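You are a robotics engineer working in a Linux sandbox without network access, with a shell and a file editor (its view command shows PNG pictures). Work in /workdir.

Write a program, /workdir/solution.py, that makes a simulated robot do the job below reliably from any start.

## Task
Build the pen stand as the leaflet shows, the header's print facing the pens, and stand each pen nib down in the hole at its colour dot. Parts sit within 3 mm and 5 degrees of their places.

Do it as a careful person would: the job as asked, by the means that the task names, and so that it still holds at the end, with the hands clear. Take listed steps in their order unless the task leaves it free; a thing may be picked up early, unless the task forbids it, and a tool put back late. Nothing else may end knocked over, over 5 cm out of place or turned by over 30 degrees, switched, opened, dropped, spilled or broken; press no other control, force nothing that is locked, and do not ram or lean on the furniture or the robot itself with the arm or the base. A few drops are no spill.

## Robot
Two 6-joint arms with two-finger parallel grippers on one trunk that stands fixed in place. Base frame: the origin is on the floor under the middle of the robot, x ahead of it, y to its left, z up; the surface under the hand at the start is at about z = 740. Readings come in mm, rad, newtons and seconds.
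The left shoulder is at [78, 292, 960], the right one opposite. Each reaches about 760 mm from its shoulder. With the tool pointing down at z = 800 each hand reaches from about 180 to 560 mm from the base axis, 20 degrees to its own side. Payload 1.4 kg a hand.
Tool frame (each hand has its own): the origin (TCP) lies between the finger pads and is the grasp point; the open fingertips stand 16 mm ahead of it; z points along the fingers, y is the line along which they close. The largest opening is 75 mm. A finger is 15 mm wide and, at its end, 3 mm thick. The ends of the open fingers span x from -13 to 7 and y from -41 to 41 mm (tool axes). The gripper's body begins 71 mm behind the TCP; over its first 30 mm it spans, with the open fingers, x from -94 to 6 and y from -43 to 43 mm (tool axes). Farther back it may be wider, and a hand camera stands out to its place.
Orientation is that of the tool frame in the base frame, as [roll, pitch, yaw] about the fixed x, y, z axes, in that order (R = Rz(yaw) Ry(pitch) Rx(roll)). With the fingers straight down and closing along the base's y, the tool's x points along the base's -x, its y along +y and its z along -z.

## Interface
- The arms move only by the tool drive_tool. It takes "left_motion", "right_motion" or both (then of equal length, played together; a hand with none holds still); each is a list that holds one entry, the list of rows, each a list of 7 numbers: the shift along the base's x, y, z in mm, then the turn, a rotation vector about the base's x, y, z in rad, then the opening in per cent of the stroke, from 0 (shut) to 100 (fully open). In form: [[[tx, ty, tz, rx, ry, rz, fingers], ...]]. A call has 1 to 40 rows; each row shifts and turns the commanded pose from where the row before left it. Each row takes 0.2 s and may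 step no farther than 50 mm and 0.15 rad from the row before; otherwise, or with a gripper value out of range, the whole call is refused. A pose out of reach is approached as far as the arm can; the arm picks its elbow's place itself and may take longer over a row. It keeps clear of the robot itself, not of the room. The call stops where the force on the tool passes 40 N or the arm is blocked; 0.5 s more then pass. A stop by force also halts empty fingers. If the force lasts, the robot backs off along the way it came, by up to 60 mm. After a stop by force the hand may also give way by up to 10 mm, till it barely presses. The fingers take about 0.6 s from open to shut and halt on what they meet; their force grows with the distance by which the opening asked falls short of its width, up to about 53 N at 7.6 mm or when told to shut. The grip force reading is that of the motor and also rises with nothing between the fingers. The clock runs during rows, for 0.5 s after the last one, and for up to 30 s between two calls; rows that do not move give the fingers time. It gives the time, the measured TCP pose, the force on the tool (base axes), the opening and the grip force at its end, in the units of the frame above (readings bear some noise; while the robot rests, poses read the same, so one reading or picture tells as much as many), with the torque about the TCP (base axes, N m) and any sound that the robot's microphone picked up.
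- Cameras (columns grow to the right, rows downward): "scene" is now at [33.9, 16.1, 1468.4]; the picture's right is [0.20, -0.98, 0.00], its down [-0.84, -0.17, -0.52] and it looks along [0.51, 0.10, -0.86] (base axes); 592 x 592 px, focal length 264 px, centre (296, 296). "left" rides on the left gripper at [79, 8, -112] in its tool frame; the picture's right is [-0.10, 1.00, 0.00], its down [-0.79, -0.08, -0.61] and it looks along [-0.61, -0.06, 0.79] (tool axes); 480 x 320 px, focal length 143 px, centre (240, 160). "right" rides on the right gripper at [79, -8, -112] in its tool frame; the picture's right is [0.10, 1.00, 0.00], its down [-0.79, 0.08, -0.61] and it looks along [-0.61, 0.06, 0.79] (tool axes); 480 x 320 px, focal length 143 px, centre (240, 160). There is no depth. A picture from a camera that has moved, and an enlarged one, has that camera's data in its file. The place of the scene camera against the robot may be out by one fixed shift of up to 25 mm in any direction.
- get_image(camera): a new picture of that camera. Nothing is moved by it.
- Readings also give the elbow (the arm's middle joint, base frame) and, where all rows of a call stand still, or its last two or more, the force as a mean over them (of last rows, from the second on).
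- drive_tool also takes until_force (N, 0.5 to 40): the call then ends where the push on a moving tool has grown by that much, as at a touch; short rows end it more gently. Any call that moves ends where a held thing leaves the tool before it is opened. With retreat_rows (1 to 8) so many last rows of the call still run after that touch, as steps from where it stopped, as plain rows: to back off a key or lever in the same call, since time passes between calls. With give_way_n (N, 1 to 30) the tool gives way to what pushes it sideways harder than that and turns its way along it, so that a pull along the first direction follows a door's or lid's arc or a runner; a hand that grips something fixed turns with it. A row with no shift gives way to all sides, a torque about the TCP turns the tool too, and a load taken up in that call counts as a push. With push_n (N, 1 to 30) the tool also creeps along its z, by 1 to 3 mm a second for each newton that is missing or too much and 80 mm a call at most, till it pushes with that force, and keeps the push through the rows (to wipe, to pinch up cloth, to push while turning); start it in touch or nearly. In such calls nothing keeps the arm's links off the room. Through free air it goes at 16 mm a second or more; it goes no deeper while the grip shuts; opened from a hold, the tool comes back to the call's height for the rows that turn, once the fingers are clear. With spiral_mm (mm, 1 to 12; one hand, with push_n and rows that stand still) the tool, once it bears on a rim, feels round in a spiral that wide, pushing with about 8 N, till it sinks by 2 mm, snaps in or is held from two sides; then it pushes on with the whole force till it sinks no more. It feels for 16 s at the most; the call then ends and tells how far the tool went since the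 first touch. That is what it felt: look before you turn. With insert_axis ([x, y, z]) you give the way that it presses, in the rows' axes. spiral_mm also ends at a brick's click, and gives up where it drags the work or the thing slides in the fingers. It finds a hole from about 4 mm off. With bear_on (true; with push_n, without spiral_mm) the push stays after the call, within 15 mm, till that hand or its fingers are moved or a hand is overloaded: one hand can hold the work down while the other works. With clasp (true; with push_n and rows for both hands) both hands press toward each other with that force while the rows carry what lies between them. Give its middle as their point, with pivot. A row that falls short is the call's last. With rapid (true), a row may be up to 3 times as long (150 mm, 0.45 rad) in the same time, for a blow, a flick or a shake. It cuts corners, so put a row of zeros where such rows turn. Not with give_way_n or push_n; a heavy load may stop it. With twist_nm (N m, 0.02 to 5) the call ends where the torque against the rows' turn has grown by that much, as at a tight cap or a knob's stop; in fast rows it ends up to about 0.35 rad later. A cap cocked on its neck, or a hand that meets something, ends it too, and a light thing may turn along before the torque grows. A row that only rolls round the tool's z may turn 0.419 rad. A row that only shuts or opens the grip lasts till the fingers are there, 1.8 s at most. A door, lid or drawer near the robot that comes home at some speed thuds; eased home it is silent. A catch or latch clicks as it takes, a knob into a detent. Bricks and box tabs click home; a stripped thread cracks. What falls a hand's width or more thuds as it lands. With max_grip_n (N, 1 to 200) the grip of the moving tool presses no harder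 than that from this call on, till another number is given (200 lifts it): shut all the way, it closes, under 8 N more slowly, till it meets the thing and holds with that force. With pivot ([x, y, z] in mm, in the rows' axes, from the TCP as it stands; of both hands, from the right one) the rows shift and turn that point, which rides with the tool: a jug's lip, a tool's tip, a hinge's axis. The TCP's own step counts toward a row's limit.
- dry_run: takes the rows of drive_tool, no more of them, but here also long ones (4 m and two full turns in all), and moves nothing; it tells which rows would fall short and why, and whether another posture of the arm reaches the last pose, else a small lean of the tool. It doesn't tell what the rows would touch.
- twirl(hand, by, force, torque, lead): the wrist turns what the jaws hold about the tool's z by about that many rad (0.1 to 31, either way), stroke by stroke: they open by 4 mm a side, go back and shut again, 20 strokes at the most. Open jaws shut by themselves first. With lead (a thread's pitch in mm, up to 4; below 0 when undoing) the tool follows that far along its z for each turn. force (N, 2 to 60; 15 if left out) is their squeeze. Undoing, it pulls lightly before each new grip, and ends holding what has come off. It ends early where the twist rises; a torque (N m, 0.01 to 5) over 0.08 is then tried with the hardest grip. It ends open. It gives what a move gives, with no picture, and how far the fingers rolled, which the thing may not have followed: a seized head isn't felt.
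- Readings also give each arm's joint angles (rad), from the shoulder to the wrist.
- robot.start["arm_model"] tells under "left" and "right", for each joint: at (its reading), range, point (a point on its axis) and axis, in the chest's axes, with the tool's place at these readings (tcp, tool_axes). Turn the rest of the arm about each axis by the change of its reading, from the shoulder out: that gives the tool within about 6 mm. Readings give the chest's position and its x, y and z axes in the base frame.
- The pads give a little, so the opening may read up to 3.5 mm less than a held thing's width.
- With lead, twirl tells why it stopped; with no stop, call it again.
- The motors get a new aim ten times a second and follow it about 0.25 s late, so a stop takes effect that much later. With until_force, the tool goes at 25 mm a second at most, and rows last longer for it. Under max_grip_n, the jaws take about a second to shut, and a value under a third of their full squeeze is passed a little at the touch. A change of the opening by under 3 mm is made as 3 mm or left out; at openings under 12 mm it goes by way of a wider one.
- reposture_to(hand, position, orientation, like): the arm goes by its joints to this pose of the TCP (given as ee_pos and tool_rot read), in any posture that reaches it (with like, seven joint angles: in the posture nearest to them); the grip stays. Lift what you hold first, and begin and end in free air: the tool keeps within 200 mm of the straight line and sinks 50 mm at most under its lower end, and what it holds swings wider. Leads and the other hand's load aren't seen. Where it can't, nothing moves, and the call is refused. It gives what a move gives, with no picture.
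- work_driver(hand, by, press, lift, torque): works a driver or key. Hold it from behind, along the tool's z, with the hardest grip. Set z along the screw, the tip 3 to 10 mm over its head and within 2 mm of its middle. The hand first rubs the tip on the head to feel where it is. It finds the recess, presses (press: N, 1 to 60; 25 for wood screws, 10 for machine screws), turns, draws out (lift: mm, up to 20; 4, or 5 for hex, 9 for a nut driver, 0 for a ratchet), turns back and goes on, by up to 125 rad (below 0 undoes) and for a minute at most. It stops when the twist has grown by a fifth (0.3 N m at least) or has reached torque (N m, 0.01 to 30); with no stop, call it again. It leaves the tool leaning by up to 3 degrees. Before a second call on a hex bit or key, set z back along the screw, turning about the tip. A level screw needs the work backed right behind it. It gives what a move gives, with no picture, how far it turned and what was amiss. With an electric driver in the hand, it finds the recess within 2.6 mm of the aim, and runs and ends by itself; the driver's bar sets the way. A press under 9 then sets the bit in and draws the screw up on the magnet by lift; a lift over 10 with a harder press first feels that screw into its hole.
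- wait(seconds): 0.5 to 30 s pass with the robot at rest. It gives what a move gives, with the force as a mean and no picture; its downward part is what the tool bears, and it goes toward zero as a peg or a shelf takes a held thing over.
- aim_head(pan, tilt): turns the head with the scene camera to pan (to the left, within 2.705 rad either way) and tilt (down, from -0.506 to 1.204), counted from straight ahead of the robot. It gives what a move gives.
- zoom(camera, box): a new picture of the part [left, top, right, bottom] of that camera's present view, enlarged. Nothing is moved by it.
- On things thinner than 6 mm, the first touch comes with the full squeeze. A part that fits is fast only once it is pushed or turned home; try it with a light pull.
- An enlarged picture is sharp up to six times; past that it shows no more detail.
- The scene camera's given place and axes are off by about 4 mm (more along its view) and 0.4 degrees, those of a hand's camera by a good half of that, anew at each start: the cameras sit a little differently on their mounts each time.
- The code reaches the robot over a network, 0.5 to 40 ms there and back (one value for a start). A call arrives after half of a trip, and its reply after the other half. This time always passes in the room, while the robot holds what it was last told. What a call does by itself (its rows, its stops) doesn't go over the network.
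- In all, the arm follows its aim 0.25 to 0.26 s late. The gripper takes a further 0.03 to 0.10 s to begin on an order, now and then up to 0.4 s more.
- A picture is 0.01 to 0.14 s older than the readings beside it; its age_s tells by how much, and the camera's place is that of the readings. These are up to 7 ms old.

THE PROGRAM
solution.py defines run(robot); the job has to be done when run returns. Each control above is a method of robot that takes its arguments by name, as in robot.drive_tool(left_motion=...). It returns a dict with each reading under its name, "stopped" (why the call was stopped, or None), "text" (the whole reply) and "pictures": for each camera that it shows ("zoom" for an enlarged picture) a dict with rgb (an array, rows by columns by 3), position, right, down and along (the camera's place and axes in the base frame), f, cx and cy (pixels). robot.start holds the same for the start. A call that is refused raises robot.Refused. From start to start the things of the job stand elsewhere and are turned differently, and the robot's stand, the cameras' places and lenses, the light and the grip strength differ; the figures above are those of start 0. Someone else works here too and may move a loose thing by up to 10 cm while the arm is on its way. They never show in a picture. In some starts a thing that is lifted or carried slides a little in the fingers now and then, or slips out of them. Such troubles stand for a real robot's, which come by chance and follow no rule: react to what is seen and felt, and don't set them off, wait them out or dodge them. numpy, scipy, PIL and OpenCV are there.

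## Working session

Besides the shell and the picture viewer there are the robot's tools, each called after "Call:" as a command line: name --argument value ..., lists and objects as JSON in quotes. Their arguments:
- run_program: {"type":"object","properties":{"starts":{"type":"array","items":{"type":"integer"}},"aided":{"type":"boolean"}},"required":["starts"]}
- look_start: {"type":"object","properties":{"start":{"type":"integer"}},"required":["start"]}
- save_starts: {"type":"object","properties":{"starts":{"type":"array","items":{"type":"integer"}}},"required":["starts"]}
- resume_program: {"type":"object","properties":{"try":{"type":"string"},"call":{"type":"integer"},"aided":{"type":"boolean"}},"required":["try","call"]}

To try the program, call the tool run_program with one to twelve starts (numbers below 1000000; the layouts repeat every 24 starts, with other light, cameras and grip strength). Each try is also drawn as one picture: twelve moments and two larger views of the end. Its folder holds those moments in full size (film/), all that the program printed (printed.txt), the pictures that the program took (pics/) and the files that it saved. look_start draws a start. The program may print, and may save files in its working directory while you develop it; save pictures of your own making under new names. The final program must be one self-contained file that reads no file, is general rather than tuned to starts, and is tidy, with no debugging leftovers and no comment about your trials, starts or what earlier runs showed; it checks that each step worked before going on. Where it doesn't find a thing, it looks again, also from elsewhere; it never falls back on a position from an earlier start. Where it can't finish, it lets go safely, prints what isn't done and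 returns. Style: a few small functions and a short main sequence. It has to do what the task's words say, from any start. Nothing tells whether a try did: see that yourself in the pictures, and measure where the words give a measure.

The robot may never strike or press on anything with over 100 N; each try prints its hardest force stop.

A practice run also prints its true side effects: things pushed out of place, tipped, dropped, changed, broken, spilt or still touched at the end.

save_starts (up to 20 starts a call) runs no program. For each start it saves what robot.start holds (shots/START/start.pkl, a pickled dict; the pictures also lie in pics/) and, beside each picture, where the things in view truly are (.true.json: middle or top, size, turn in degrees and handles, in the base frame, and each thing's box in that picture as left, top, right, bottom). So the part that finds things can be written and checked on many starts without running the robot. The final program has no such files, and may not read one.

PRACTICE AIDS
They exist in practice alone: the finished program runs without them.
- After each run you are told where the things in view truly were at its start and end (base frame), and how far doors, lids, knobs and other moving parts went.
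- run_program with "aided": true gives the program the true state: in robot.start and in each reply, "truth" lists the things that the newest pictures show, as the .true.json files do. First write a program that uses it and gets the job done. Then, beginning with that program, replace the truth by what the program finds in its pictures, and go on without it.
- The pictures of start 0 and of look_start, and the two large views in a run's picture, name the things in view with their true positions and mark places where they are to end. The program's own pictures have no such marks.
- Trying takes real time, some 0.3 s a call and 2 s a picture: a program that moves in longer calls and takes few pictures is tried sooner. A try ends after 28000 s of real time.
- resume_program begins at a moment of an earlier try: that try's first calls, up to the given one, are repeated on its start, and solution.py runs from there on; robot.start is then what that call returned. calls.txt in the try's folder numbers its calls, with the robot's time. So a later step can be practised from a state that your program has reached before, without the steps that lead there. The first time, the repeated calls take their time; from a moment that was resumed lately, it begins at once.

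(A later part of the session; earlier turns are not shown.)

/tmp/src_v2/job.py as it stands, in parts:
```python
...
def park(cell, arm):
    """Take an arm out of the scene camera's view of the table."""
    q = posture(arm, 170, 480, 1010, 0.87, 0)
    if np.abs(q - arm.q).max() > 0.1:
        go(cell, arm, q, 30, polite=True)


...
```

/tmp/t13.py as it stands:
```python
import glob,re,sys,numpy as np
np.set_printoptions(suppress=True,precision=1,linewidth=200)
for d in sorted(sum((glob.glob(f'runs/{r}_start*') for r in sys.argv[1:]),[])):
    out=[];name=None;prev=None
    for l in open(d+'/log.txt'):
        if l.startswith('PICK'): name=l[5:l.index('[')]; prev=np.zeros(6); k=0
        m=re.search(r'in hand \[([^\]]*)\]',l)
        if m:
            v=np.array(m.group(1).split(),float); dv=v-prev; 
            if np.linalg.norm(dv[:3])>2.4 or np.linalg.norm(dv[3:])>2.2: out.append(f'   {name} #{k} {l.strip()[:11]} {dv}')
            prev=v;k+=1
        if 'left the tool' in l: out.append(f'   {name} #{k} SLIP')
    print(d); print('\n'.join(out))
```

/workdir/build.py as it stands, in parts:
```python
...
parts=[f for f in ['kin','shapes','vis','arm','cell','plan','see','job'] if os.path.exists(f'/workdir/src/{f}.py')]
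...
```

```bash
cd /workdir; python3 /tmp/t13.py 027; grep -n "PICK\|in hand\|TROUBLE\|SEATED\|SUSP\|DROPPED" runs/027_start83/log.txt | cut -c1-200 | sed -n 1,90p
```

```text
runs/027_start42
   header right 0.17  #1 part off 29 [-2.5 -0.2 -3.4  0.4  0.1 -0. ]
   pen right 0.25  #0 in hand [ 0 [ 0.8 -0.3 -3.2 -0.2  0.1  0.3]
   pen right 0.25  #1 part off 98 [-0.6  0.1  5.3 -0.   0.1  0. ]
runs/027_start50
   step block left 0.25  #0 in hand [ 4 [ 4.4 -0.1  0.1 -0.4  0.3  0.5]
   pen right 0.25  #1 part off 98 [-0.6  0.2  3.7 -0.1  0.2  0.1]
   pen right 0.25  #1 part off 98 [-1.2 -0.   2.4 -0.1  0.4  0. ]
runs/027_start57
   left side panel left 0.25  #3 part off 19 [ 1.   0.   1.2 -0.1 -2.7  0.2]
   front plate right 0.25  #1 part off 28 [ 0.6  0.1  4.8  0.   2.3 -0.1]
   pen right 0.25  #1 part off 98 [ 1.   0.1  3.3 -0.2 -1.8  0.2]
   pen right 0.25  #0 in hand [ 1 [ 1.8  0.5 -2.3 -0.2 -1.   0.2]
   pen right 0.25  #1 part off 98 [-1.6 -0.1  3.3  0.   1.2 -0. ]
   pen right 0.25  #0 in hand [-0 [-0.1 -0.1 -3.1 -0.1  1.1  0.1]
   pen right 0.25  #1 part off 98 [ 0.3  0.2  3.3 -0.1 -1.   0.1]
   pen right 0.25  #1 part off 98 [-0.7  0.1  3.6  0.1 -0.2 -0. ]
runs/027_start60
   right side panel right 0.25  #0 in hand [ 0 [ 0.2  0.2  2.9 -0.2  0.1  0.1]
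   pen right 0.25  #1 part off 98 [-1.2 -0.   2.2  0.   0.1 -0. ]
runs/027_start63
   pen left 0.25  #0 in hand [-3 [-3.4  0.5 -1.4  0.3 -0.5 -0.2]
   pen right 0.25  #0 in hand [-1 [-1.8 -0.3 -2.3 -0.   1.5  0. ]
   pen right 0.25  #1 part off 98 [-1.2 -0.   2.2 -0.   0.8  0. ]
   pen right 0.25  #1 part off 98 [-0.1 -0.1  2.4 -0.  -0.6  0. ]
runs/027_start71
   header right 0.23  #2 part off 29 [-3.8  0.1 -0.9 -0.2 -0.5  0.2]
runs/027_start72
   left side panel left 0.25  #0 SLIP
   step block left 0.25  #2 part off 10 [-0.1 -0.1  3.   0.   0.4  0.1]
   header right 0.25  #2 part off 29 [-3.  -0.2 -2.5  0.1 -0.1  0.1]
   header right 0.25  #6 part off 19 [ 1.5  0.   0.5  0.   2.3 -0. ]
   pen left 0.25  #1 part off 98 [ 0.6 -0.2  5.1  0.2 -0.6 -0.3]
   pen right 0.25  #0 in hand [-0 [-0.5 -0.6 -2.3  0.   0.4 -0. ]
   pen right 0.25  #1 part off 98 [ 0.2  0.2  2.4 -0.1 -0.6  0.2]
   pen right 0.25  #0 in hand [ 1 [ 1.2  0.4 -3.   0.2 -0.5 -0.1]
   pen right 0.25  #1 part off 98 [-1.2 -0.   3.8 -0.1  0.6  0.1]
runs/027_start76
   step block left 0.25  #1 SLIP
   pen right 0.25  #1 part off 98 [-1.1 -0.2  2.2  0.   0.5 -0. ]
   pen right 0.25  #1 part off 98 [-0.6  0.   4.5 -0.1  0.1  0.1]
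runs/027_start78
   right side panel left 0.25  #1 part off 34 [ 0.5 -0.   3.4  0.1 -3.2 -0.2]
   left side panel left 0.25  #1 part off 34 [ 0.6  0.   3.   0.1 -4.   0.1]
   front plate left 0.25  #0 in hand [-1 [-1.4  0.1 -3.4  0.  -0.4 -0.1]
   front plate left 0.25  #5 part off 14 [-0.9 -0.1  1.6 -0.1  3.6 -0. ]
   pen right 0.25  #1 part off 98 [-0.4  0.1  3.1  0.1  1.1 -0.1]
runs/027_start8
   right side panel left 0.25  #1 part off 34 [ 0.4 -0.3 -0.4 -0.1 -3.7 -0. ]
   step block left 0.24  #1 part off 12 [ 1.1  0.2  2.2  0.  -1.6  0.2]
   header right 0.24  #2 part off 29 [-2.1 -0.1 -2.8  0.2  2.5 -0. ]
   back plate right 0.2  #1 part off 28 [ 1.9 -0.2 -2.8  0.3  0.5  0.2]
   pen right 0.25  #0 in hand [-0 [-0.   0.2 -2.9  0.1  0.9 -0.1]
runs/027_start81
   right side panel left 0.25  #1 part off 34 [ 0.6  0.1 -2.4 -0.2 -0.3  0.1]
   pen right 0.25  #1 part off 98 [ 1.3 -0.1  2.1 -0.2 -1.7  0.2]
   pen right 0.25  #3 part off 0  [-1.7 -0.   1.8 -0.  -0.3  0. ]
runs/027_start83
   step block left 0.23  #0 in hand [10 [10.4 -0.1 22.1  0.1  0.1 -0.3]
   step block left 0.23  #2 part off 12 [ 0.8  0.4  2.5 -0.3 -1.   0.2]
   header right 0.15  #1 part off 29 [26.8  0.1 -2.8 -0.5  3.5  0. ]
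   header right 0.15  #2 part off 19 [-0.6 -0.3  5.3  0.7  9.1 -0.1]
   pen right 0.25  #1 part off 98 [-0.1 -0.1  2.5 -0.2 -0.5  0.1]
   pen right 0.25  #0 in hand [-0 [-0.6 -0.3 -2.8 -0.   0.2  0. ]
   pen right 0.25  #1 part off 98 [-0.3  0.1  3.2 -0.1  0.   0. ]
66:PICK right side panel left 0.25 [   0.     21.88   86.15 -122.59  122.59    9.65] (np.int64(55), np.int64(55))
76:   in hand [-0.3   0.03  0.33  0.14 -0.01  0.06] 4.3
81:   part off 34 [-3.66 -0.26 -2.04  0.24  1.14  0.49] in hand [-0.1  -0.11 -0.9  -0.12 -0.16  0.05]
86:   part off 19 [-0.3  -1.39  2.78 -0.33  0.23 -0.39] in hand [-0.27 -0.14 -0.58 -0.16  0.04  0.07]
91:   part off 19 [-0.04 -0.06  0.57 -0.07 -0.03 -0.16] in hand [-0.41 -0.11 -0.67 -0.17  0.05  0.06]
94:   part off 0 [ 0.24 -0.83  0.42 -0.15 -0.25 -0.12] in hand [-0.27 -0.07 -0.67 -0.16  0.29  0.07]
96:SEATED right side panel [ 0.15 -0.46  0.05 -0.03  0.08 -0.01]
98:PICK left side panel left 0.25 [   0.     28.    116.    127.28 -127.28   -0.  ] (np.int64(55), np.int64(55))
108:   in hand [-0.4  -0.13  0.69 -0.66 -0.08 -0.03] 4.3
113:   part off 34 [-0.8   2.11  0.05  0.46 -0.49 -0.14] in hand [-0.38 -0.21  0.1  -0.41 -0.23  0.06]
117:   part off 19 [ 0.18  0.26  2.69 -0.08 -0.01 -0.19] in hand [-0.41 -0.23  0.12 -0.36 -0.21  0.08]
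120:   part off 0 [ 0.17 -0.31 -0.23  0.08 -0.27  0.15] in hand [-0.28 -0.2  -0.01 -0.36 -0.28  0.02]
122:SEATED left side panel [ 0.14 -0.34 -0.37 -0.05  0.02  0.14]
124:PICK step block left 0.23 [  0.   0.  32.   0. 160.   0.] (np.int64(92), np.int64(92))
140:   SUSPECTS ['step block', 'left hand']
142:   in hand [10.38 -0.09 22.14  0.11  0.11 -0.29] 41.2
146:   in hand [10.41 -0.11 22.22  0.29  0.14 -0.34] 41.2
151:   part off 120 [-3.18 -0.49 -7.66 -0.35  0.04  0.19] in hand [11.2   0.28 24.71  0.03 -0.88 -0.12]
156:   part off 10 [ 0.24  0.03  2.59 -0.12  0.15 -0.06] in hand [11.28  0.2  24.77  0.11 -0.89 -0.15]
159:   part off 0 [ 0.12  0.16 -0.06 -0.06 -0.05  0.32] in hand [11.24  0.16 24.67  0.14 -1.05 -0.14]
161:SEATED step block [ 0.1   0.09 -0.14 -0.12 -0.09  0.14]
163:PICK header right 0.15 [  30.      0.    190.   -137.89    0.    115.7 ] (np.int64(53), np.int64(53))
176:   in hand [-0.14  0.29  1.13 -0.14 -0.15  0.15] 2.2
181:   SUSPECTS ['header']
183:   part off 29 [ 15.19  15.95 -25.95   1.18  -3.02   0.93] in hand [26.63  0.37 -1.63 -0.61  3.31  0.19]
188:   SUSPECTS ['header']
190:   part off 19 [27.75 -1.05 -1.88 -0.26 -9.55 -0.83] in hand [25.99  0.02  3.7   0.09 12.37  0.07]
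195:   part off 19 [ -1.06 -10.11  -1.65  -1.5   -0.28   0.92] in hand [23.76  0.17  4.37  0.04 12.24  0.12]
200:   part off 19 [ 0.46 -1.6  -1.94 -0.49 -0.3  -0.22] in hand [23.59  0.26  4.9   0.04 12.2   0.14]
205:   part off 19 [ 0.95 -3.13 -1.95 -0.6  -0.23  0.15] in hand [23.43  0.27  5.04  0.03 12.3   0.15]
208:   part off 0 [ 0.48  0.11 -0.26  0.12 -0.07  0.04] in hand [23.02  0.35  5.01  0.06 12.22  0.2 ]
210:SEATED header [ 0.18 -0.18 -0.03 -2.78  0.03 -0.03]
222:PICK front plate left 0.25 [-13.42   0.    12.4    0.   160.     0.  ] (np.int64(96), np.int64(96))
236:   in hand [ 0.   -0.01 -0.89 -0.05 -0.09 -0.05] 45.3
241:   part off 28 [ -0.49 -12.86   2.3   -0.13   0.1    0.11] in hand [ 0.08 -0.06 -1.19 -0.12  0.06 -0.03]
245:   part off 14 [-1.53  1.07  2.05  0.07  0.1   0.21] in hand [ 0.01 -0.05 -1.17 -0.11  0.03 -0.02]
250:   part off 14 [ 0.36 -0.43 -0.54 -0.16  0.09 -0.12] in hand [ 0.04 -0.03 -1.11 -0.09  0.08 -0.04]
253:   part off 0 [-0.74 -0.03  2.01  0.04  0.2   0.09] in hand [ 0.04 -0.01 -1.13 -0.09  0.06 -0.06]
255:SEATED front plate [-0.44 -0.04 -0.12 -0.03  0.1   0.04]
257:PICK back plate left 0.25 [-100.3     0.      4.43    0.    130.      0.  ] (np.int64(96), np.int64(96))
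269:   in hand [-0.88  0.19  0.08  0.56 -0.33  0.33] 45.0
274:   part off 28 [ -0.74 -14.23  -2.21   0.16   1.18  -0.04] in hand [-0.5   0.08 -0.58  0.34  0.13  0.21]
279:   part off 14 [-1.34  1.02  2.53 -0.2   0.09  0.39] in hand [-0.39  0.05 -0.84  0.32  0.08  0.21]
284:   part off 14 [-0.7   0.6  -1.56 -0.19  0.26  0.09] in hand [-0.46  0.13 -0.86  0.38  0.16  0.2 ]
289:   part off 14 [-0.02 -0.54  0.26 -0.17  0.1   0.23] in hand [-0.39  0.12 -0.86  0.39  0.21  0.17]
292:   part off 0 [-0.09 -0.59  3.48  0.26 -0.07 -0.12] in hand [-0.41  0.17 -0.6   0.4   0.25  0.16]
294:SEATED back plate [-0.29 -0.36  0.11 -0.07 -0.05 -0.16]
303:PICK pen left 0.25 [  0.     0.   132.   144.45  59.83 -52.58] (np.int64(61), np.int64(35))
315:   in hand [-0.12  0.03 -0.45  0.05 -0.19 -0.04] 9.6
320:   part off 98 [ 3.91 -3.82 -0.98  0.08 -0.72 -0.3 ] in hand [ 0.71  0.31 -0.32  0.   -1.11  0.  ]
325:   part off 79 [-1.4   1.6   2.74  0.06  0.31  0.22] in hand [ 0.71  0.36 -0.36  0.03 -1.1  -0.01]
328:   part off 79 [-0.09  0.25 -0.25  0.01  0.03 -0.11] in hand [ 0.77  0.34 -0.42  0.04 -1.13 -0.01]
333:   part off 0 [-0.32 -1.06  3.56  0.   -0.25 -0.21] in hand [ 0.46  0.36 -1.11  0.04 -1.19 -0.02]
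335:SEATED pen [0.04 0.13 0.28 0.27 0.18 0.  ]
337:PICK pen right 0.25 [  0.     0.   132.   144.45  59.83 -52.58] (np.int64(61), np.int64(61))
347:   in hand [ 0.24  0.7  -1.34  0.22  0.46 -0.18] 9.6
353:   part off 98 [ 7.15  7.24 -4.94  0.3  -0.24 -0.29] in hand [ 0.14  0.57  1.17  0.04  0.01 -0.04]
356:   part off 79 [ 0.02 -0.92  2.48 -0.26  0.07 -0.07] in hand [ 0.25  0.46  0.81 -0.01  0.02  0.01]
361:   part off 79 [-0.09 -0.43 -0.73 -0.26 -0.13  0.11] in hand [ 0.19  0.38  0.85 -0.03  0.09  0.01]
366:   part off 0 [ 0.46 -0.45  1.45 -0.17 -0.1   0.09] in hand [ 0.24  0.4   0.39 -0.02  0.2   0.01]
368:SEATED pen [ 0.38 -0.05  0.28 -0.45  0.36 -0.  ]
370:PICK pen right 0.25 [  0.     0.   132.   125.61  96.39 -33.66] (np.int64(35), np.int64(61))
380:   in hand [-0.55 -0.31 -2.77 -0.03  0.16  0.02] 9.6
385:   part off 98 [ 3.35  2.66 -3.63 -0.27 -0.19 -0.82] in hand [-0.9  -0.17  0.48 -0.08  0.2   0.06]
390:   part off 79 [-1.71 -1.51  1.59 -0.17  0.22  0.36] in hand [-0.96 -0.1   0.67 -0.09  0.14  0.07]
395:   part off 79 [-0.37  0.88  2.42  0.14  0.16 -0.07] in hand [-0.92 -0.08  0.65 -0.09  0.03  0.08]
400:   part off 79 [-0.34  0.52 -0.07 -0.06  0.16 -0.13] in hand [-0.79 -0.09  0.55 -0.06  0.03  0.07]
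405:   part off 0 [ 0.27 -0.35  3.16  0.04  0.2   0.19] in hand [-0.83 -0.05 -0.03 -0.08 -0.02  0.07]
407:SEATED pen [-0.22  0.24  0.6  -0.51 -0.53  0.  ]
409:PICK pen right 0.25 [  0.     0.   132.    93.91 122.39 -25.16] (np.int64(61), np.int64(61))
422:   in hand [-1.27 -0.42 -1.35 -0.43  0.71  0.25] 9.6
426:   part off 98 [ 5.45  3.03 -3.88 -0.01 -0.18 -0.53] in hand [-0.9  -0.31  0.9  -0.54  0.09  0.31]
431:   part off 79 [-1.35 -0.38  2.31  0.07  0.24 -0.02] in hand [-0.66 -0.39  0.9  -0.57 -0.15  0.33]
436:   part off 79 [-0.63  0.51  0.87  0.18 -0.09  0.16] in hand [-0.83 -0.42  1.08 -0.54 -0.03  0.33]
441:   part off 0 [ 0.3  -0.1   2.39 -0.05 -0.1  -0.3 ] in hand [-1.25 -0.38  1.04 -0.54  0.04  0.33]
443:SEATED pen [-0.17  0.23  0.49  0.07  0.33 -0.  ]
445:PICK pen right 0.25 [  0.     0.   132.   145.57  84.04 -25.67] (np.int64(61), np.int64(35))
456:   in hand [ 0.15  0.67 -1.2   0.44  0.11 -0.16] 9.6
460:   part off 98 [ 2.23  3.34 -3.29  0.17 -0.55 -0.11] in hand [-0.21  0.73  0.49  0.36 -0.14 -0.13]
465:   part off 79 [-0.83 -0.06  4.96  0.02  0.23  0.23] in hand [-0.37  0.76  0.44  0.29 -0.03 -0.1 ]
470:   part off 79 [-0.93 -1.04  0.97 -0.01  0.15  0.2 ] in hand [-0.42  0.78  0.43  0.27 -0.03 -0.09]
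475:   part off 79 [-0.38  0.43  0.59 -0.02 -0.04  0.14] in hand [-0.5   0.77  0.52  0.27  0.06 -0.09]
480:   part off 0 [ 0.39 -1.05  0.03 -0.18  0.16  0.25] in hand [-0.64  0.81  0.58  0.22  0.15 -0.07]
482:SEATED pen [-0.1  -0.33 -0.36  0.04  0.75  0.  ]
```

```bash
cd /workdir; sed -n 240,297p src/job.py; cat > /tmp/x2.py <<'E'
DROPS={0:0.5,1:1.0}
class Enough(Exception): pass
_ck=checkpoint
def checkpoint(cell):
    _ck(cell)
    if all(p.parent is cell.base for p in cell.parts[:2]):
        park(cell,*cell.arms); raise Enough()
_run=run
def run(robot):
    try: _run(robot)
    except Enough: print('panels done')
E
python3 build.py /tmp/x2.py
```

```text
def build(cell):
    """Do what is left of the job, in the leaflet's order."""
    take_stock(cell)
    if cell.block in missing(cell) and not (cell.arranged and ease_of_building(cell, 0.03)):
        arrange(cell)
    while todo := missing(cell):
        checkpoint(cell)  #DBG
        straighten(cell)
        if todo[0].tint is None:
            match_pens(cell)
        else:
            insert(cell, todo[0])
    checkpoint(cell)  #DBG
    straighten(cell)
    park(cell, *cell.arms)
    review(cell)
    log('END', *(f'\n   {p.name} {p6(inv(p.place.local) @ p.local)}' for p in cell.parts))  #DBG


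def put_away(cell, arm):
    """Put what a hand holds back where it came from. Failing that, lower it till it meets something and let it go."""
    with contextlib.suppress(Trouble):
        deliver(cell, arm.load, arm.load.berth)
    if arm.load:
        with contextlib.suppress(Trouble):
            while (room := arm.room(arm.q, cell.obstacles(arm.load))) > 2:
                arm.slide(up(-room) @ arm.intended(), 5)
        let_go(arm, arm.width + 10)


def give_up(cell):
    """Empty the hands and take them away."""
    for arm in cell.arms:
        with contextlib.suppress(Trouble, cell.robot.Refused):
            withdraw(cell, arm)
            if arm.load:
                put_away(cell, arm)
            park(cell, arm)
    print('Not done:', ', '.join(part.name for part in missing(cell)) or 'the last check')


def run(robot):
    robot = Counting(robot)  #DBG
    cell = Cell(robot)
    restore(cell)  #DBG
    attempts = collections.Counter()
    while attempts[len(missing(cell))] < 6:
        attempts[len(missing(cell))] += 1
        try:
            build(cell)
            if not missing(cell) and not leans(cell):
                return print('The pen stand is built and filled.')
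        except (Trouble, robot.Refused) as trouble:
            print(f'Taking stock, as {trouble}.')
            log('TROUBLE', trouble, 'call', robot.n)  #DBG
    give_up(cell)
1898 lines
```

Call:
run_program --starts '[0,1,2,3,4,5,6,7,8,9,10,11]' --aided true

```text
start 0: the program ran to its end; ended at 274 s after 138 calls; force stops 0; side effects: none; picture: runs/028_start0/film.png
truly, at the start (base frame, mm): pen stand base middle [452.0, 101.0, 751.0], turned -83.0 degrees; side panel middle [326.0, 426.0, 809.0], turned -6.0 degrees; side panel middle [380.0, 418.0, 809.0], turned 174.0 degrees; header board middle [446.0, 420.0, 871.0], turned -96.0 degrees; step block middle [299.0, 158.0, 763.0], turned -114.0 degrees; three-hole plate middle [345.0, -119.0, 757.0], turned -96.0 degrees; two-hole plate middle [265.0, -111.0, 757.0], turned -96.0 degrees; stick pen middle [522.0, -119.0, 820.0], turned -113.0 degrees; stick pen middle [506.0, -158.0, 820.0], turned -113.0 degrees; stick pen middle [490.0, -196.0, 820.0], turned -113.0 degrees; stick pen middle [473.0, -235.0, 820.0], turned -113.0 degrees; stick pen middle [457.0, -274.0, 820.0], turned -113.0 degrees; slotted block middle [386.0, 427.0, 753.0], turned -96.0 degrees; plate rest middle [305.0, -115.0, 747.0], turned -96.0 degrees; pen block middle [490.0, -195.0, 760.0], turned -113.0 degrees
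truly, at the end (base frame, mm): pen stand base middle [435.0, 139.0, 751.0], turned -84.0 degrees; side panel middle [300.0, 292.0, 757.0], turned -96.0 degrees; side panel middle [380.0, 418.0, 809.0], turned 174.0 degrees; header board middle [446.0, 420.0, 871.0], turned -96.0 degrees; step block middle [299.0, 158.0, 763.0], turned -114.0 degrees; three-hole plate middle [345.0, -119.0, 757.0], turned -96.0 degrees; two-hole plate middle [265.0, -111.0, 757.0], turned -96.0 degrees; stick pen middle [522.0, -119.0, 820.0], turned -113.0 degrees; stick pen middle [506.0, -158.0, 820.0], turned -113.0 degrees; stick pen middle [490.0, -196.0, 820.0], turned -113.0 degrees; stick pen middle [473.0, -235.0, 820.0], turned -113.0 degrees; stick pen middle [457.0, -274.0, 820.0], turned -113.0 degrees; slotted block middle [386.0, 427.0, 753.0], turned -96.0 degrees
Taking stock, as test drop.
Taking stock, as no hand can take the right side panel to its place.
Taking stock, as no hand can take the right side panel to its place.
Taking stock, as no hand can take the right side panel to its place.
Taking stock, as no hand can take the right side panel to its place.
Taking stock, as no hand can take the right side panel to its place.
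Not done: right side panel, left side panel, step block, header, front plate, back plate, pen, pen, pen, pen, pen

start 1: the program ran to its end; ended at 393 s after 221 calls; force stops 0; side effects: none; picture: runs/028_start1/film.png
truly, at the start (base frame, mm): pen stand base middle [458.0, 37.0, 751.0], turned -44.0 degrees; side panel middle [362.0, 300.0, 809.0], turned -9.0 degrees; side panel middle [416.0, 290.0, 809.0], turned 171.0 degrees; header board middle [482.0, 289.0, 871.0], turned -99.0 degrees; step block middle [287.0, -64.0, 763.0], turned 101.0 degrees; three-hole plate middle [385.0, -282.0, 757.0], turned -91.0 degrees; two-hole plate middle [305.0, -280.0, 757.0], turned -91.0 degrees; stick pen middle [562.0, -133.0, 820.0], turned -105.0 degrees; stick pen middle [551.0, -173.0, 820.0], turned -105.0 degrees; stick pen middle [541.0, -214.0, 820.0], turned -105.0 degrees; stick pen middle [530.0, -255.0, 820.0], turned -105.0 degrees; stick pen middle [519.0, -295.0, 820.0], turned -105.0 degrees; plate rest middle [345.0, -281.0, 747.0], turned -91.0 degrees; pen block middle [541.0, -212.0, 760.0], turned -105.0 degrees; slotted block middle [422.0, 298.0, 753.0], turned -99.0 degrees
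truly, at the end (base frame, mm): pen stand base middle [418.0, 40.0, 751.0], turned -94.0 degrees; side panel middle [403.0, -40.0, 805.0], turned -94.0 degrees; side panel middle [446.0, 284.0, 812.0], turned 171.0 degrees; header board middle [482.0, 289.0, 871.0], turned -99.0 degrees; step block middle [287.0, -64.0, 763.0], turned 101.0 degrees; three-hole plate middle [385.0, -282.0, 757.0], turned -91.0 degrees; two-hole plate middle [305.0, -280.0, 757.0], turned -91.0 degrees; stick pen middle [562.0, -133.0, 820.0], turned -105.0 degrees; stick pen middle [551.0, -173.0, 820.0], turned -105.0 degrees; stick pen middle [541.0, -214.0, 820.0], turned -105.0 degrees; stick pen middle [530.0, -255.0, 820.0], turned -105.0 degrees; stick pen middle [519.0, -295.0, 820.0], turned -105.0 degrees; plate rest middle [345.0, -281.0, 747.0], turned -91.0 degrees; slotted block middle [422.0, 298.0, 753.0], turned -99.0 degrees
Taking stock, as test drop.
Taking stock, as the left side panel is not to be seen.
Taking stock, as no hand can take the left side panel to its place.
Taking stock, as no hand can take the left side panel to its place.
Taking stock, as no hand can take the left side panel to its place.
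Taking stock, as no hand can take the left side panel to its place.
Taking stock, as no hand can take the left side panel to its place.
Not done: left side panel, step block, header, front plate, back plate, pen, pen, pen, pen, pen

start 2: the program ran to its end; ended at 239 s after 143 calls; force stops 0; side effects: none; picture: runs/028_start2/film.png
truly, at the start (base frame, mm): pen stand base middle [412.0, -5.0, 751.0], turned -180.0 degrees; side panel middle [302.0, 327.0, 809.0], turned -3.0 degrees; side panel middle [357.0, 322.0, 809.0], turned 177.0 degrees; header board middle [423.0, 327.0, 871.0], turned -93.0 degrees; step block middle [344.0, 173.0, 763.0], turned -3.0 degrees; three-hole plate middle [389.0, -247.0, 757.0], turned -108.0 degrees; two-hole plate middle [313.0, -222.0, 757.0], turned -108.0 degrees; stick pen middle [504.0, -161.0, 820.0], turned -92.0 degrees; stick pen middle [502.0, -203.0, 820.0], turned -92.0 degrees; stick pen middle [500.0, -245.0, 820.0], turned -92.0 degrees; stick pen middle [498.0, -287.0, 820.0], turned -92.0 degrees; stick pen middle [497.0, -329.0, 820.0], turned -92.0 degrees; slotted block middle [362.0, 331.0, 753.0], turned -93.0 degrees; plate rest middle [351.0, -234.0, 747.0], turned -108.0 degrees; pen block middle [500.0, -243.0, 760.0], turned -92.0 degrees
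truly, at the end (base frame, mm): pen stand base middle [411.0, 26.0, 751.0], turned -84.0 degrees; side panel middle [343.0, 549.0, 742.0], turned 51.0 degrees; side panel middle [357.0, 322.0, 809.0], turned 177.0 degrees; header board middle [423.0, 327.0, 871.0], turned -93.0 degrees; step block middle [344.0, 173.0, 763.0], turned -3.0 degrees; three-hole plate middle [389.0, -247.0, 757.0], turned -108.0 degrees; two-hole plate middle [313.0, -222.0, 757.0], turned -108.0 degrees; stick pen middle [504.0, -161.0, 820.0], turned -92.0 degrees; stick pen middle [502.0, -203.0, 820.0], turned -92.0 degrees; stick pen middle [500.0, -245.0, 820.0], turned -92.0 degrees; stick pen middle [498.0, -287.0, 820.0], turned -92.0 degrees; stick pen middle [497.0, -329.0, 820.0], turned -92.0 degrees; slotted block middle [362.0, 331.0, 753.0], turned -93.0 degrees; plate rest middle [351.0, -234.0, 747.0], turned -108.0 degrees
Taking stock, as test drop.
Taking stock, as no hand can take the right side panel to its place.
Taking stock, as no hand can take the right side panel to its place.
Taking stock, as no hand can take the right side panel to its place.
Taking stock, as no hand can take the right side panel to its place.
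Taking stock, as no hand can take the right side panel to its place.
Not done: right side panel, left side panel, step block, header, front plate, back plate, pen, pen, pen, pen, pen

start 3: the program ran to its end; ended at 353 s after 188 calls; force stops 0; side effects: none; picture: runs/028_start3/film.png
truly, at the start (base frame, mm): pen stand base middle [496.0, 68.0, 751.0], turned 180.0 degrees; side panel middle [301.0, 269.0, 809.0], turned 9.0 degrees; side panel middle [356.0, 275.0, 809.0], turned -171.0 degrees; header board middle [419.0, 294.0, 871.0], turned -81.0 degrees; step block middle [335.0, -100.0, 763.0], turned -179.0 degrees; three-hole plate middle [392.0, -257.0, 757.0], turned -79.0 degrees; two-hole plate middle [314.0, -272.0, 757.0], turned -79.0 degrees; stick pen middle [553.0, -204.0, 820.0], turned -103.0 degrees; stick pen middle [544.0, -245.0, 820.0], turned -103.0 degrees; stick pen middle [534.0, -286.0, 820.0], turned -103.0 degrees; stick pen middle [524.0, -327.0, 820.0], turned -103.0 degrees; stick pen middle [514.0, -368.0, 820.0], turned -103.0 degrees; plate rest middle [353.0, -264.0, 747.0], turned -79.0 degrees; slotted block middle [360.0, 285.0, 753.0], turned -81.0 degrees; pen block middle [534.0, -284.0, 760.0], turned -103.0 degrees
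truly, at the end (base frame, mm): pen stand base middle [468.0, 38.0, 751.0], turned -83.0 degrees; side panel middle [468.0, -42.0, 805.0], turned -83.0 degrees; side panel middle [402.0, 138.0, 766.0], turned 63.0 degrees; header board middle [419.0, 294.0, 871.0], turned -81.0 degrees; step block middle [335.0, -100.0, 763.0], turned -179.0 degrees; three-hole plate middle [392.0, -257.0, 757.0], turned -79.0 degrees; two-hole plate middle [314.0, -272.0, 757.0], turned -79.0 degrees; stick pen middle [553.0, -204.0, 820.0], turned -103.0 degrees; stick pen middle [544.0, -245.0, 820.0], turned -103.0 degrees; stick pen middle [534.0, -286.0, 820.0], turned -103.0 degrees; stick pen middle [524.0, -327.0, 820.0], turned -103.0 degrees; stick pen middle [514.0, -368.0, 820.0], turned -103.0 degrees; slotted block middle [360.0, 285.0, 753.0], turned -81.0 degrees; plate rest middle [353.0, -264.0, 747.0], turned -79.0 degrees
Taking stock, as test drop.
Taking stock, as no hand can take the left side panel to its place.
Taking stock, as no hand can take the left side panel to its place.
Taking stock, as no hand can take the left side panel to its place.
Taking stock, as no hand can take the left side panel to its place.
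Taking stock, as no hand can take the left side panel to its place.
Taking stock, as no hand can take the left side panel to its place.
Not done: left side panel, step block, header, front plate, back plate, pen, pen, pen, pen, pen

start 4: the program ran to its end; ended at 420 s after 241 calls; force stops 0; side effects: none; picture: runs/028_start4/film.png
truly, at the start (base frame, mm): pen stand base middle [504.0, -13.0, 751.0], turned 77.0 degrees; side panel middle [406.0, 282.0, 809.0], turned 20.0 degrees; side panel middle [459.0, 298.0, 809.0], turned -160.0 degrees; header board middle [518.0, 329.0, 871.0], turned -70.0 degrees; step block middle [334.0, 91.0, 763.0], turned 94.0 degrees; three-hole plate middle [400.0, -233.0, 757.0], turned -88.0 degrees; two-hole plate middle [320.0, -236.0, 757.0], turned -88.0 degrees; stick pen middle [490.0, -204.0, 820.0], turned -92.0 degrees; stick pen middle [489.0, -246.0, 820.0], turned -92.0 degrees; stick pen middle [488.0, -288.0, 820.0], turned -92.0 degrees; stick pen middle [486.0, -330.0, 820.0], turned -92.0 degrees; stick pen middle [485.0, -372.0, 820.0], turned -92.0 degrees; plate rest middle [360.0, -234.0, 747.0], turned -88.0 degrees; pen block middle [487.0, -286.0, 760.0], turned -92.0 degrees; slotted block middle [461.0, 308.0, 753.0], turned -70.0 degrees
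truly, at the end (base frame, mm): pen stand base middle [450.0, 74.0, 751.0], turned -94.0 degrees; side panel middle [435.0, -5.0, 805.0], turned -94.0 degrees; side panel middle [446.0, 155.0, 805.0], turned -94.0 degrees; header board middle [518.0, 329.0, 871.0], turned -70.0 degrees; step block middle [334.0, 91.0, 763.0], turned 94.0 degrees; three-hole plate middle [400.0, -233.0, 757.0], turned -88.0 degrees; two-hole plate middle [320.0, -236.0, 757.0], turned -88.0 degrees; stick pen middle [490.0, -204.0, 820.0], turned -92.0 degrees; stick pen middle [489.0, -246.0, 820.0], turned -92.0 degrees; stick pen middle [488.0, -288.0, 820.0], turned -92.0 degrees; stick pen middle [486.0, -330.0, 820.0], turned -92.0 degrees; stick pen middle [485.0, -372.0, 820.0], turned -92.0 degrees; plate rest middle [360.0, -234.0, 747.0], turned -88.0 degrees; slotted block middle [461.0, 309.0, 753.0], turned -70.0 degrees; pen block middle [487.0, -286.0, 760.0], turned -92.0 degrees
Taking stock, as test drop.
panels done

start 5: the program ran to its end; ended at 231 s after 123 calls; force stops 0; side effects: none; picture: runs/028_start5/film.png
truly, at the start (base frame, mm): pen stand base middle [487.0, -47.0, 751.0], turned -70.0 degrees; side panel middle [424.0, 179.0, 809.0], turned 33.0 degrees; side panel middle [472.0, 207.0, 809.0], turned -147.0 degrees; header board middle [522.0, 251.0, 871.0], turned -57.0 degrees; step block middle [303.0, -5.0, 763.0], turned 140.0 degrees; three-hole plate middle [397.0, -358.0, 757.0], turned -87.0 degrees; two-hole plate middle [318.0, -363.0, 757.0], turned -87.0 degrees; stick pen middle [569.0, -309.0, 820.0], turned -104.0 degrees; stick pen middle [559.0, -349.0, 820.0], turned -104.0 degrees;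 stick pen middle [548.0, -390.0, 820.0], turned -104.0 degrees; stick pen middle [538.0, -431.0, 820.0], turned -104.0 degrees; stick pen middle [528.0, -472.0, 820.0], turned -104.0 degrees; plate rest middle [357.0, -361.0, 747.0], turned -87.0 degrees; pen block middle [549.0, -388.0, 760.0], turned -104.0 degrees; slotted block middle [471.0, 218.0, 753.0], turned -57.0 degrees; leaflet middle [730.0, -174.0, 873.0], turned -89.0 degrees
truly, at the end (base frame, mm): pen stand base middle [324.0, -38.0, 751.0], turned -75.0 degrees; side panel middle [454.0, 117.0, 768.0], turned 84.0 degrees; side panel middle [472.0, 207.0, 809.0], turned -147.0 degrees; header board middle [522.0, 251.0, 871.0], turned -57.0 degrees; step block middle [275.0, 170.0, 763.0], turned 90.0 degrees; three-hole plate middle [397.0, -358.0, 757.0], turned -87.0 degrees; two-hole plate middle [318.0, -363.0, 757.0], turned -87.0 degrees; stick pen middle [569.0, -309.0, 820.0], turned -104.0 degrees; stick pen middle [559.0, -349.0, 820.0], turned -104.0 degrees; stick pen middle [548.0, -390.0, 820.0], turned -104.0 degrees; stick pen middle [538.0, -431.0, 820.0], turned -104.0 degrees; stick pen middle [528.0, -472.0, 820.0], turned -104.0 degrees; plate rest middle [357.0, -361.0, 747.0], turned -87.0 degrees
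Taking stock, as test drop.
Taking stock, as no hand can take the right side panel to its place.
Taking stock, as the left hand cannot reach there.
Taking stock, as the left hand cannot reach there.
Taking stock, as the left hand cannot reach there.
Taking stock, as the left hand cannot reach there.
Not done: right side panel, left side panel, step block, header, front plate, back plate, pen, pen, pen, pen, pen

start 6: the program ran to its end; ended at 544 s after 308 calls; force stops 0; side effects: none; picture: runs/028_start6/film.png
truly, at the start (base frame, mm): pen stand base middle [290.0, 200.0, 751.0], turned 1.0 degrees; side panel middle [268.0, 411.0, 809.0], turned 5.0 degrees; side panel middle [323.0, 413.0, 809.0], turned -175.0 degrees; header board middle [387.0, 427.0, 871.0], turned -85.0 degrees; step block middle [376.0, 44.0, 763.0], turned 70.0 degrees; three-hole plate middle [356.0, -139.0, 757.0], turned -88.0 degrees; two-hole plate middle [276.0, -142.0, 757.0], turned -88.0 degrees; stick pen middle [476.0, -85.0, 820.0], turned -89.0 degrees; stick pen middle [477.0, -127.0, 820.0], turned -89.0 degrees; stick pen middle [477.0, -169.0, 820.0], turned -89.0 degrees; stick pen middle [478.0, -211.0, 820.0], turned -89.0 degrees; stick pen middle [479.0, -253.0, 820.0], turned -89.0 degrees; slotted block middle [327.0, 423.0, 753.0], turned -85.0 degrees; plate rest middle [316.0, -141.0, 747.0], turned -88.0 degrees; pen block middle [477.0, -168.0, 760.0], turned -89.0 degrees
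truly, at the end (base frame, mm): pen stand base middle [412.0, 143.0, 751.0], turned -93.0 degrees; side panel middle [399.0, 64.0, 805.0], turned -93.0 degrees; side panel middle [288.0, 263.0, 742.0], turned 43.0 degrees; header board middle [387.0, 427.0, 871.0], turned -85.0 degrees; step block middle [528.0, 348.0, 763.0], turned 46.0 degrees; three-hole plate middle [356.0, -139.0, 757.0], turned -88.0 degrees; two-hole plate middle [276.0, -142.0, 757.0], turned -88.0 degrees; stick pen middle [476.0, -85.0, 820.0], turned -89.0 degrees; stick pen middle [477.0, -127.0, 820.0], turned -89.0 degrees; stick pen middle [477.0, -169.0, 820.0], turned -89.0 degrees; stick pen middle [478.0, -211.0, 820.0], turned -89.0 degrees; stick pen middle [479.0, -253.0, 820.0], turned -89.0 degrees; slotted block middle [327.0, 423.0, 753.0], turned -85.0 degrees; plate rest middle [316.0, -141.0, 747.0], turned -88.0 degrees
Taking stock, as the base is not where it was.
Taking stock, as test drop.
Taking stock, as test drop.
Taking stock, as no hand can take the left side panel to its place.
Taking stock, as no hand can take the left side panel to its place.
Taking stock, as no hand can take the left side panel to its place.
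Taking stock, as no hand can take the left side panel to its place.
Taking stock, as no hand can take the left side panel to its place.
Taking stock, as no hand can take the left side panel to its place.
Not done: left side panel, step block, header, front plate, back plate, pen, pen, pen, pen, pen

start 7: the program ran to its end; ended at 350 s after 210 calls; force stops 0; side effects: none; picture: runs/028_start7/film.png
truly, at the start (base frame, mm): pen stand base middle [462.0, 41.0, 751.0], turned 82.0 degrees; side panel middle [455.0, 262.0, 809.0], turned 8.0 degrees; side panel middle [510.0, 267.0, 809.0], turned -172.0 degrees; header board middle [574.0, 285.0, 871.0], turned -82.0 degrees; step block middle [304.0, -26.0, 763.0], turned -73.0 degrees; three-hole plate middle [415.0, -290.0, 757.0], turned -76.0 degrees; two-hole plate middle [337.0, -309.0, 757.0], turned -76.0 degrees; stick pen middle [528.0, -174.0, 820.0], turned -94.0 degrees; stick pen middle [525.0, -216.0, 820.0], turned -94.0 degrees; stick pen middle [522.0, -258.0, 820.0], turned -94.0 degrees; stick pen middle [520.0, -300.0, 820.0], turned -94.0 degrees; stick pen middle [517.0, -342.0, 820.0], turned -94.0 degrees; plate rest middle [376.0, -300.0, 747.0], turned -76.0 degrees; slotted block middle [514.0, 277.0, 753.0], turned -82.0 degrees; pen block middle [522.0, -256.0, 760.0], turned -94.0 degrees
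truly, at the end (base frame, mm): pen stand base middle [426.0, 26.0, 751.0], turned -84.0 degrees; side panel middle [424.0, -55.0, 805.0], turned -84.0 degrees; side panel middle [409.0, 105.0, 805.0], turned -84.0 degrees; header board middle [574.0, 285.0, 871.0], turned -82.0 degrees; step block middle [304.0, -26.0, 763.0], turned -73.0 degrees; three-hole plate middle [415.0, -290.0, 757.0], turned -76.0 degrees; two-hole plate middle [337.0, -309.0, 757.0], turned -76.0 degrees; stick pen middle [528.0, -174.0, 820.0], turned -94.0 degrees; stick pen middle [525.0, -216.0, 820.0], turned -94.0 degrees; stick pen middle [522.0, -258.0, 820.0], turned -94.0 degrees; stick pen middle [520.0, -300.0, 820.0], turned -94.0 degrees; stick pen middle [517.0, -342.0, 820.0], turned -94.0 degrees; plate rest middle [376.0, -300.0, 747.0], turned -76.0 degrees
Taking stock, as test drop.
panels done

start 8: the program ran to its end; ended at 349 s after 204 calls; force stops 0; side effects: none; picture: runs/028_start8/film.png
truly, at the start (base frame, mm): pen stand base middle [508.0, 53.0, 751.0], turned 70.0 degrees; side panel middle [421.0, 319.0, 809.0], turned -12.0 degrees; side panel middle [475.0, 306.0, 809.0], turned 168.0 degrees; header board middle [541.0, 301.0, 871.0], turned -102.0 degrees; step block middle [301.0, 231.0, 763.0], turned 69.0 degrees; three-hole plate middle [402.0, -247.0, 757.0], turned -117.0 degrees; two-hole plate middle [331.0, -211.0, 757.0], turned -117.0 degrees; stick pen middle [580.0, -150.0, 820.0], turned -103.0 degrees; stick pen middle [571.0, -191.0, 820.0], turned -103.0 degrees; stick pen middle [561.0, -232.0, 820.0], turned -103.0 degrees; stick pen middle [552.0, -273.0, 820.0], turned -103.0 degrees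; stick pen middle [542.0, -314.0, 820.0], turned -103.0 degrees; plate rest middle [367.0, -229.0, 747.0], turned -117.0 degrees; slotted block middle [482.0, 314.0, 753.0], turned -102.0 degrees; pen block middle [562.0, -231.0, 760.0], turned -103.0 degrees
truly, at the end (base frame, mm): pen stand base middle [407.0, 55.0, 751.0], turned -94.0 degrees; side panel middle [393.0, -25.0, 805.0], turned -94.0 degrees; side panel middle [459.0, 319.0, 768.0], turned 14.0 degrees; header board middle [541.0, 301.0, 871.0], turned -102.0 degrees; step block middle [301.0, 231.0, 763.0], turned 69.0 degrees; three-hole plate middle [402.0, -247.0, 757.0], turned -117.0 degrees; two-hole plate middle [331.0, -211.0, 757.0], turned -117.0 degrees; stick pen middle [580.0, -150.0, 820.0], turned -103.0 degrees; stick pen middle [571.0, -191.0, 820.0], turned -103.0 degrees; stick pen middle [561.0, -232.0, 820.0], turned -103.0 degrees; stick pen middle [552.0, -273.0, 820.0], turned -103.0 degrees; stick pen middle [542.0, -314.0, 820.0], turned -103.0 degrees; plate rest middle [367.0, -229.0, 747.0], turned -117.0 degrees; slotted block middle [482.0, 314.0, 753.0], turned -102.0 degrees
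Taking stock, as test drop.
Taking stock, as the left side panel is not where it was.
Taking stock, as no hand can take the left side panel to its place.
Taking stock, as no hand can take the left side panel to its place.
Taking stock, as no hand can take the left side panel to its place.
Taking stock, as no hand can take the left side panel to its place.
Taking stock, as no hand can take the left side panel to its place.
Not done: left side panel, step block, header, front plate, back plate, pen, pen, pen, pen, pen

start 9: the program ran to its end; ended at 348 s after 186 calls; force stops 0; side effects: none; picture: runs/028_start9/film.png
truly, at the start (base frame, mm): pen stand base middle [506.0, 41.0, 751.0], turned -116.0 degrees; side panel middle [402.0, 345.0, 809.0], turned 10.0 degrees; side panel middle [457.0, 352.0, 809.0], turned -170.0 degrees; header board middle [520.0, 372.0, 871.0], turned -80.0 degrees; step block middle [315.0, 142.0, 763.0], turned -12.0 degrees; three-hole plate middle [399.0, -250.0, 757.0], turned -97.0 degrees; two-hole plate middle [320.0, -240.0, 757.0], turned -97.0 degrees; stick pen middle [521.0, -139.0, 820.0], turned -100.0 degrees; stick pen middle [514.0, -180.0, 820.0], turned -100.0 degrees; stick pen middle [507.0, -221.0, 820.0], turned -100.0 degrees; stick pen middle [500.0, -263.0, 820.0], turned -100.0 degrees; stick pen middle [493.0, -304.0, 820.0], turned -100.0 degrees; plate rest middle [359.0, -245.0, 747.0], turned -97.0 degrees; slotted block middle [460.0, 362.0, 753.0], turned -80.0 degrees; pen block middle [507.0, -220.0, 760.0], turned -100.0 degrees
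truly, at the end (base frame, mm): pen stand base middle [483.0, 76.0, 751.0], turned -84.0 degrees; side panel middle [431.0, 77.0, 764.0], turned -10.0 degrees; side panel middle [457.0, 352.0, 809.0], turned -170.0 degrees; header board middle [520.0, 372.0, 871.0], turned -80.0 degrees; step block middle [314.0, 142.0, 763.0], turned -12.0 degrees; three-hole plate middle [399.0, -250.0, 757.0], turned -97.0 degrees; two-hole plate middle [320.0, -240.0, 757.0], turned -97.0 degrees; stick pen middle [521.0, -139.0, 820.0], turned -100.0 degrees; stick pen middle [514.0, -180.0, 820.0], turned -100.0 degrees; stick pen middle [507.0, -221.0, 820.0], turned -100.0 degrees; stick pen middle [500.0, -263.0, 820.0], turned -100.0 degrees; stick pen middle [493.0, -304.0, 820.0], turned -100.0 degrees; plate rest middle [359.0, -245.0, 747.0], turned -97.0 degrees; slotted block middle [460.0, 362.0, 753.0], turned -80.0 degrees
Taking stock, as test drop.
Taking stock, as the right side panel is not to be seen.
Taking stock, as the right side panel is not to be seen.
Taking stock, as no hand can take the right side panel to its place.
Taking stock, as the right side panel is not to be seen.
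Taking stock, as no hand can take the right side panel to its place.
Not done: right side panel, left side panel, step block, header, front plate, back plate, pen, pen, pen, pen, pen

start 10: the program ran to its end; ended at 405 s after 212 calls; force stops 0; side effects: none; picture: runs/028_start10/film.png
truly, at the start (base frame, mm): pen stand base middle [418.0, -4.0, 751.0], turned -158.0 degrees; side panel middle [289.0, 284.0, 809.0], turned -16.0 degrees; side panel middle [341.0, 267.0, 809.0], turned 164.0 degrees; header board middle [406.0, 257.0, 871.0], turned -106.0 degrees; step block middle [239.0, -42.0, 763.0], turned 113.0 degrees; three-hole plate middle [354.0, -290.0, 757.0], turned -99.0 degrees; two-hole plate middle [275.0, -277.0, 757.0], turned -99.0 degrees; stick pen middle [457.0, -267.0, 820.0], turned -74.0 degrees; stick pen middle [469.0, -308.0, 820.0], turned -74.0 degrees; stick pen middle [480.0, -348.0, 820.0], turned -74.0 degrees; stick pen middle [492.0, -389.0, 820.0], turned -74.0 degrees; stick pen middle [503.0, -429.0, 820.0], turned -74.0 degrees; slotted block middle [348.0, 274.0, 753.0], turned -106.0 degrees; plate rest middle [315.0, -284.0, 747.0], turned -99.0 degrees; pen block middle [480.0, -347.0, 760.0], turned -74.0 degrees
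truly, at the end (base frame, mm): pen stand base middle [418.0, -1.0, 751.0], turned -84.0 degrees; side panel middle [417.0, -82.0, 805.0], turned -84.0 degrees; side panel middle [296.0, 152.0, 756.0], turned -99.0 degrees; header board middle [402.0, 259.0, 871.0], turned -106.0 degrees; step block middle [239.0, -42.0, 763.0], turned 113.0 degrees; three-hole plate middle [354.0, -290.0, 757.0], turned -99.0 degrees; two-hole plate middle [275.0, -277.0, 757.0], turned -99.0 degrees; stick pen middle [457.0, -267.0, 820.0], turned -74.0 degrees; stick pen middle [469.0, -308.0, 820.0], turned -74.0 degrees; stick pen middle [480.0, -348.0, 820.0], turned -74.0 degrees; stick pen middle [492.0, -389.0, 820.0], turned -74.0 degrees; stick pen middle [503.0, -429.0, 820.0], turned -74.0 degrees; plate rest middle [315.0, -284.0, 747.0], turned -99.0 degrees; slotted block middle [349.0, 274.0, 753.0], turned -106.0 degrees; long ruler middle [408.0, 787.0, 867.0], turned -96.0 degrees; pen block middle [480.0, -347.0, 760.0], turned -74.0 degrees
Taking stock, as test drop.
Taking stock, as test drop.
Taking stock, as no hand can take the left side panel to its place.
Taking stock, as no hand can take the left side panel to its place.
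Taking stock, as no hand can take the left side panel to its place.
Taking stock, as no hand can take the left side panel to its place.
Taking stock, as no hand can take the left side panel to its place.
Taking stock, as no hand can take the left side panel to its place.
Not done: left side panel, step block, header, front plate, back plate, pen, pen, pen, pen, pen

start 11: the program ran to its end; ended at 230 s after 132 calls; force stops 0; side effects: none; picture: runs/028_start11/film.png
truly, at the start (base frame, mm): pen stand base middle [366.0, 75.0, 751.0], turned -21.0 degrees; side panel middle [279.0, 358.0, 809.0], turned 1.0 degrees; side panel middle [334.0, 357.0, 809.0], turned -179.0 degrees; header board middle [399.0, 367.0, 871.0], turned -89.0 degrees; step block middle [530.0, 47.0, 763.0], turned -94.0 degrees; three-hole plate middle [341.0, -184.0, 757.0], turned -95.0 degrees; two-hole plate middle [261.0, -177.0, 757.0], turned -95.0 degrees; stick pen middle [469.0, -120.0, 820.0], turned -78.0 degrees; stick pen middle [477.0, -161.0, 820.0], turned -78.0 degrees; stick pen middle [486.0, -202.0, 820.0], turned -78.0 degrees; stick pen middle [494.0, -243.0, 820.0], turned -78.0 degrees; stick pen middle [503.0, -284.0, 820.0], turned -78.0 degrees; slotted block middle [338.0, 366.0, 753.0], turned -89.0 degrees; plate rest middle [301.0, -181.0, 747.0], turned -95.0 degrees; pen block middle [485.0, -201.0, 760.0], turned -78.0 degrees; leaflet middle [698.0, 176.0, 873.0], turned -84.0 degrees
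truly, at the end (base frame, mm): pen stand base middle [382.0, 112.0, 751.0], turned -85.0 degrees; side panel middle [229.0, 203.0, 742.0], turned -150.0 degrees; side panel middle [334.0, 357.0, 809.0], turned -179.0 degrees; header board middle [399.0, 367.0, 871.0], turned -89.0 degrees; step block middle [530.0, 47.0, 763.0], turned -94.0 degrees; three-hole plate middle [341.0, -184.0, 757.0], turned -95.0 degrees; two-hole plate middle [261.0, -177.0, 757.0], turned -95.0 degrees; stick pen middle [469.0, -120.0, 820.0], turned -78.0 degrees; stick pen middle [477.0, -161.0, 820.0], turned -78.0 degrees; stick pen middle [486.0, -202.0, 820.0], turned -78.0 degrees; stick pen middle [494.0, -243.0, 820.0], turned -78.0 degrees; stick pen middle [503.0, -284.0, 820.0], turned -78.0 degrees; slotted block middle [338.0, 366.0, 753.0], turned -89.0 degrees; plate rest middle [301.0, -181.0, 747.0], turned -95.0 degrees
Taking stock, as test drop.
Taking stock, as no hand can take the right side panel to its place.
Taking stock, as no hand can take the right side panel to its place.
Taking stock, as no hand can take the right side panel to its place.
Taking stock, as no hand can take the right side panel to its place.
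Taking stock, as no hand can take the right side panel to its place.
Not done: right side panel, left side panel, step block, header, front plate, back plate, pen, pen, pen, pen, pen
```

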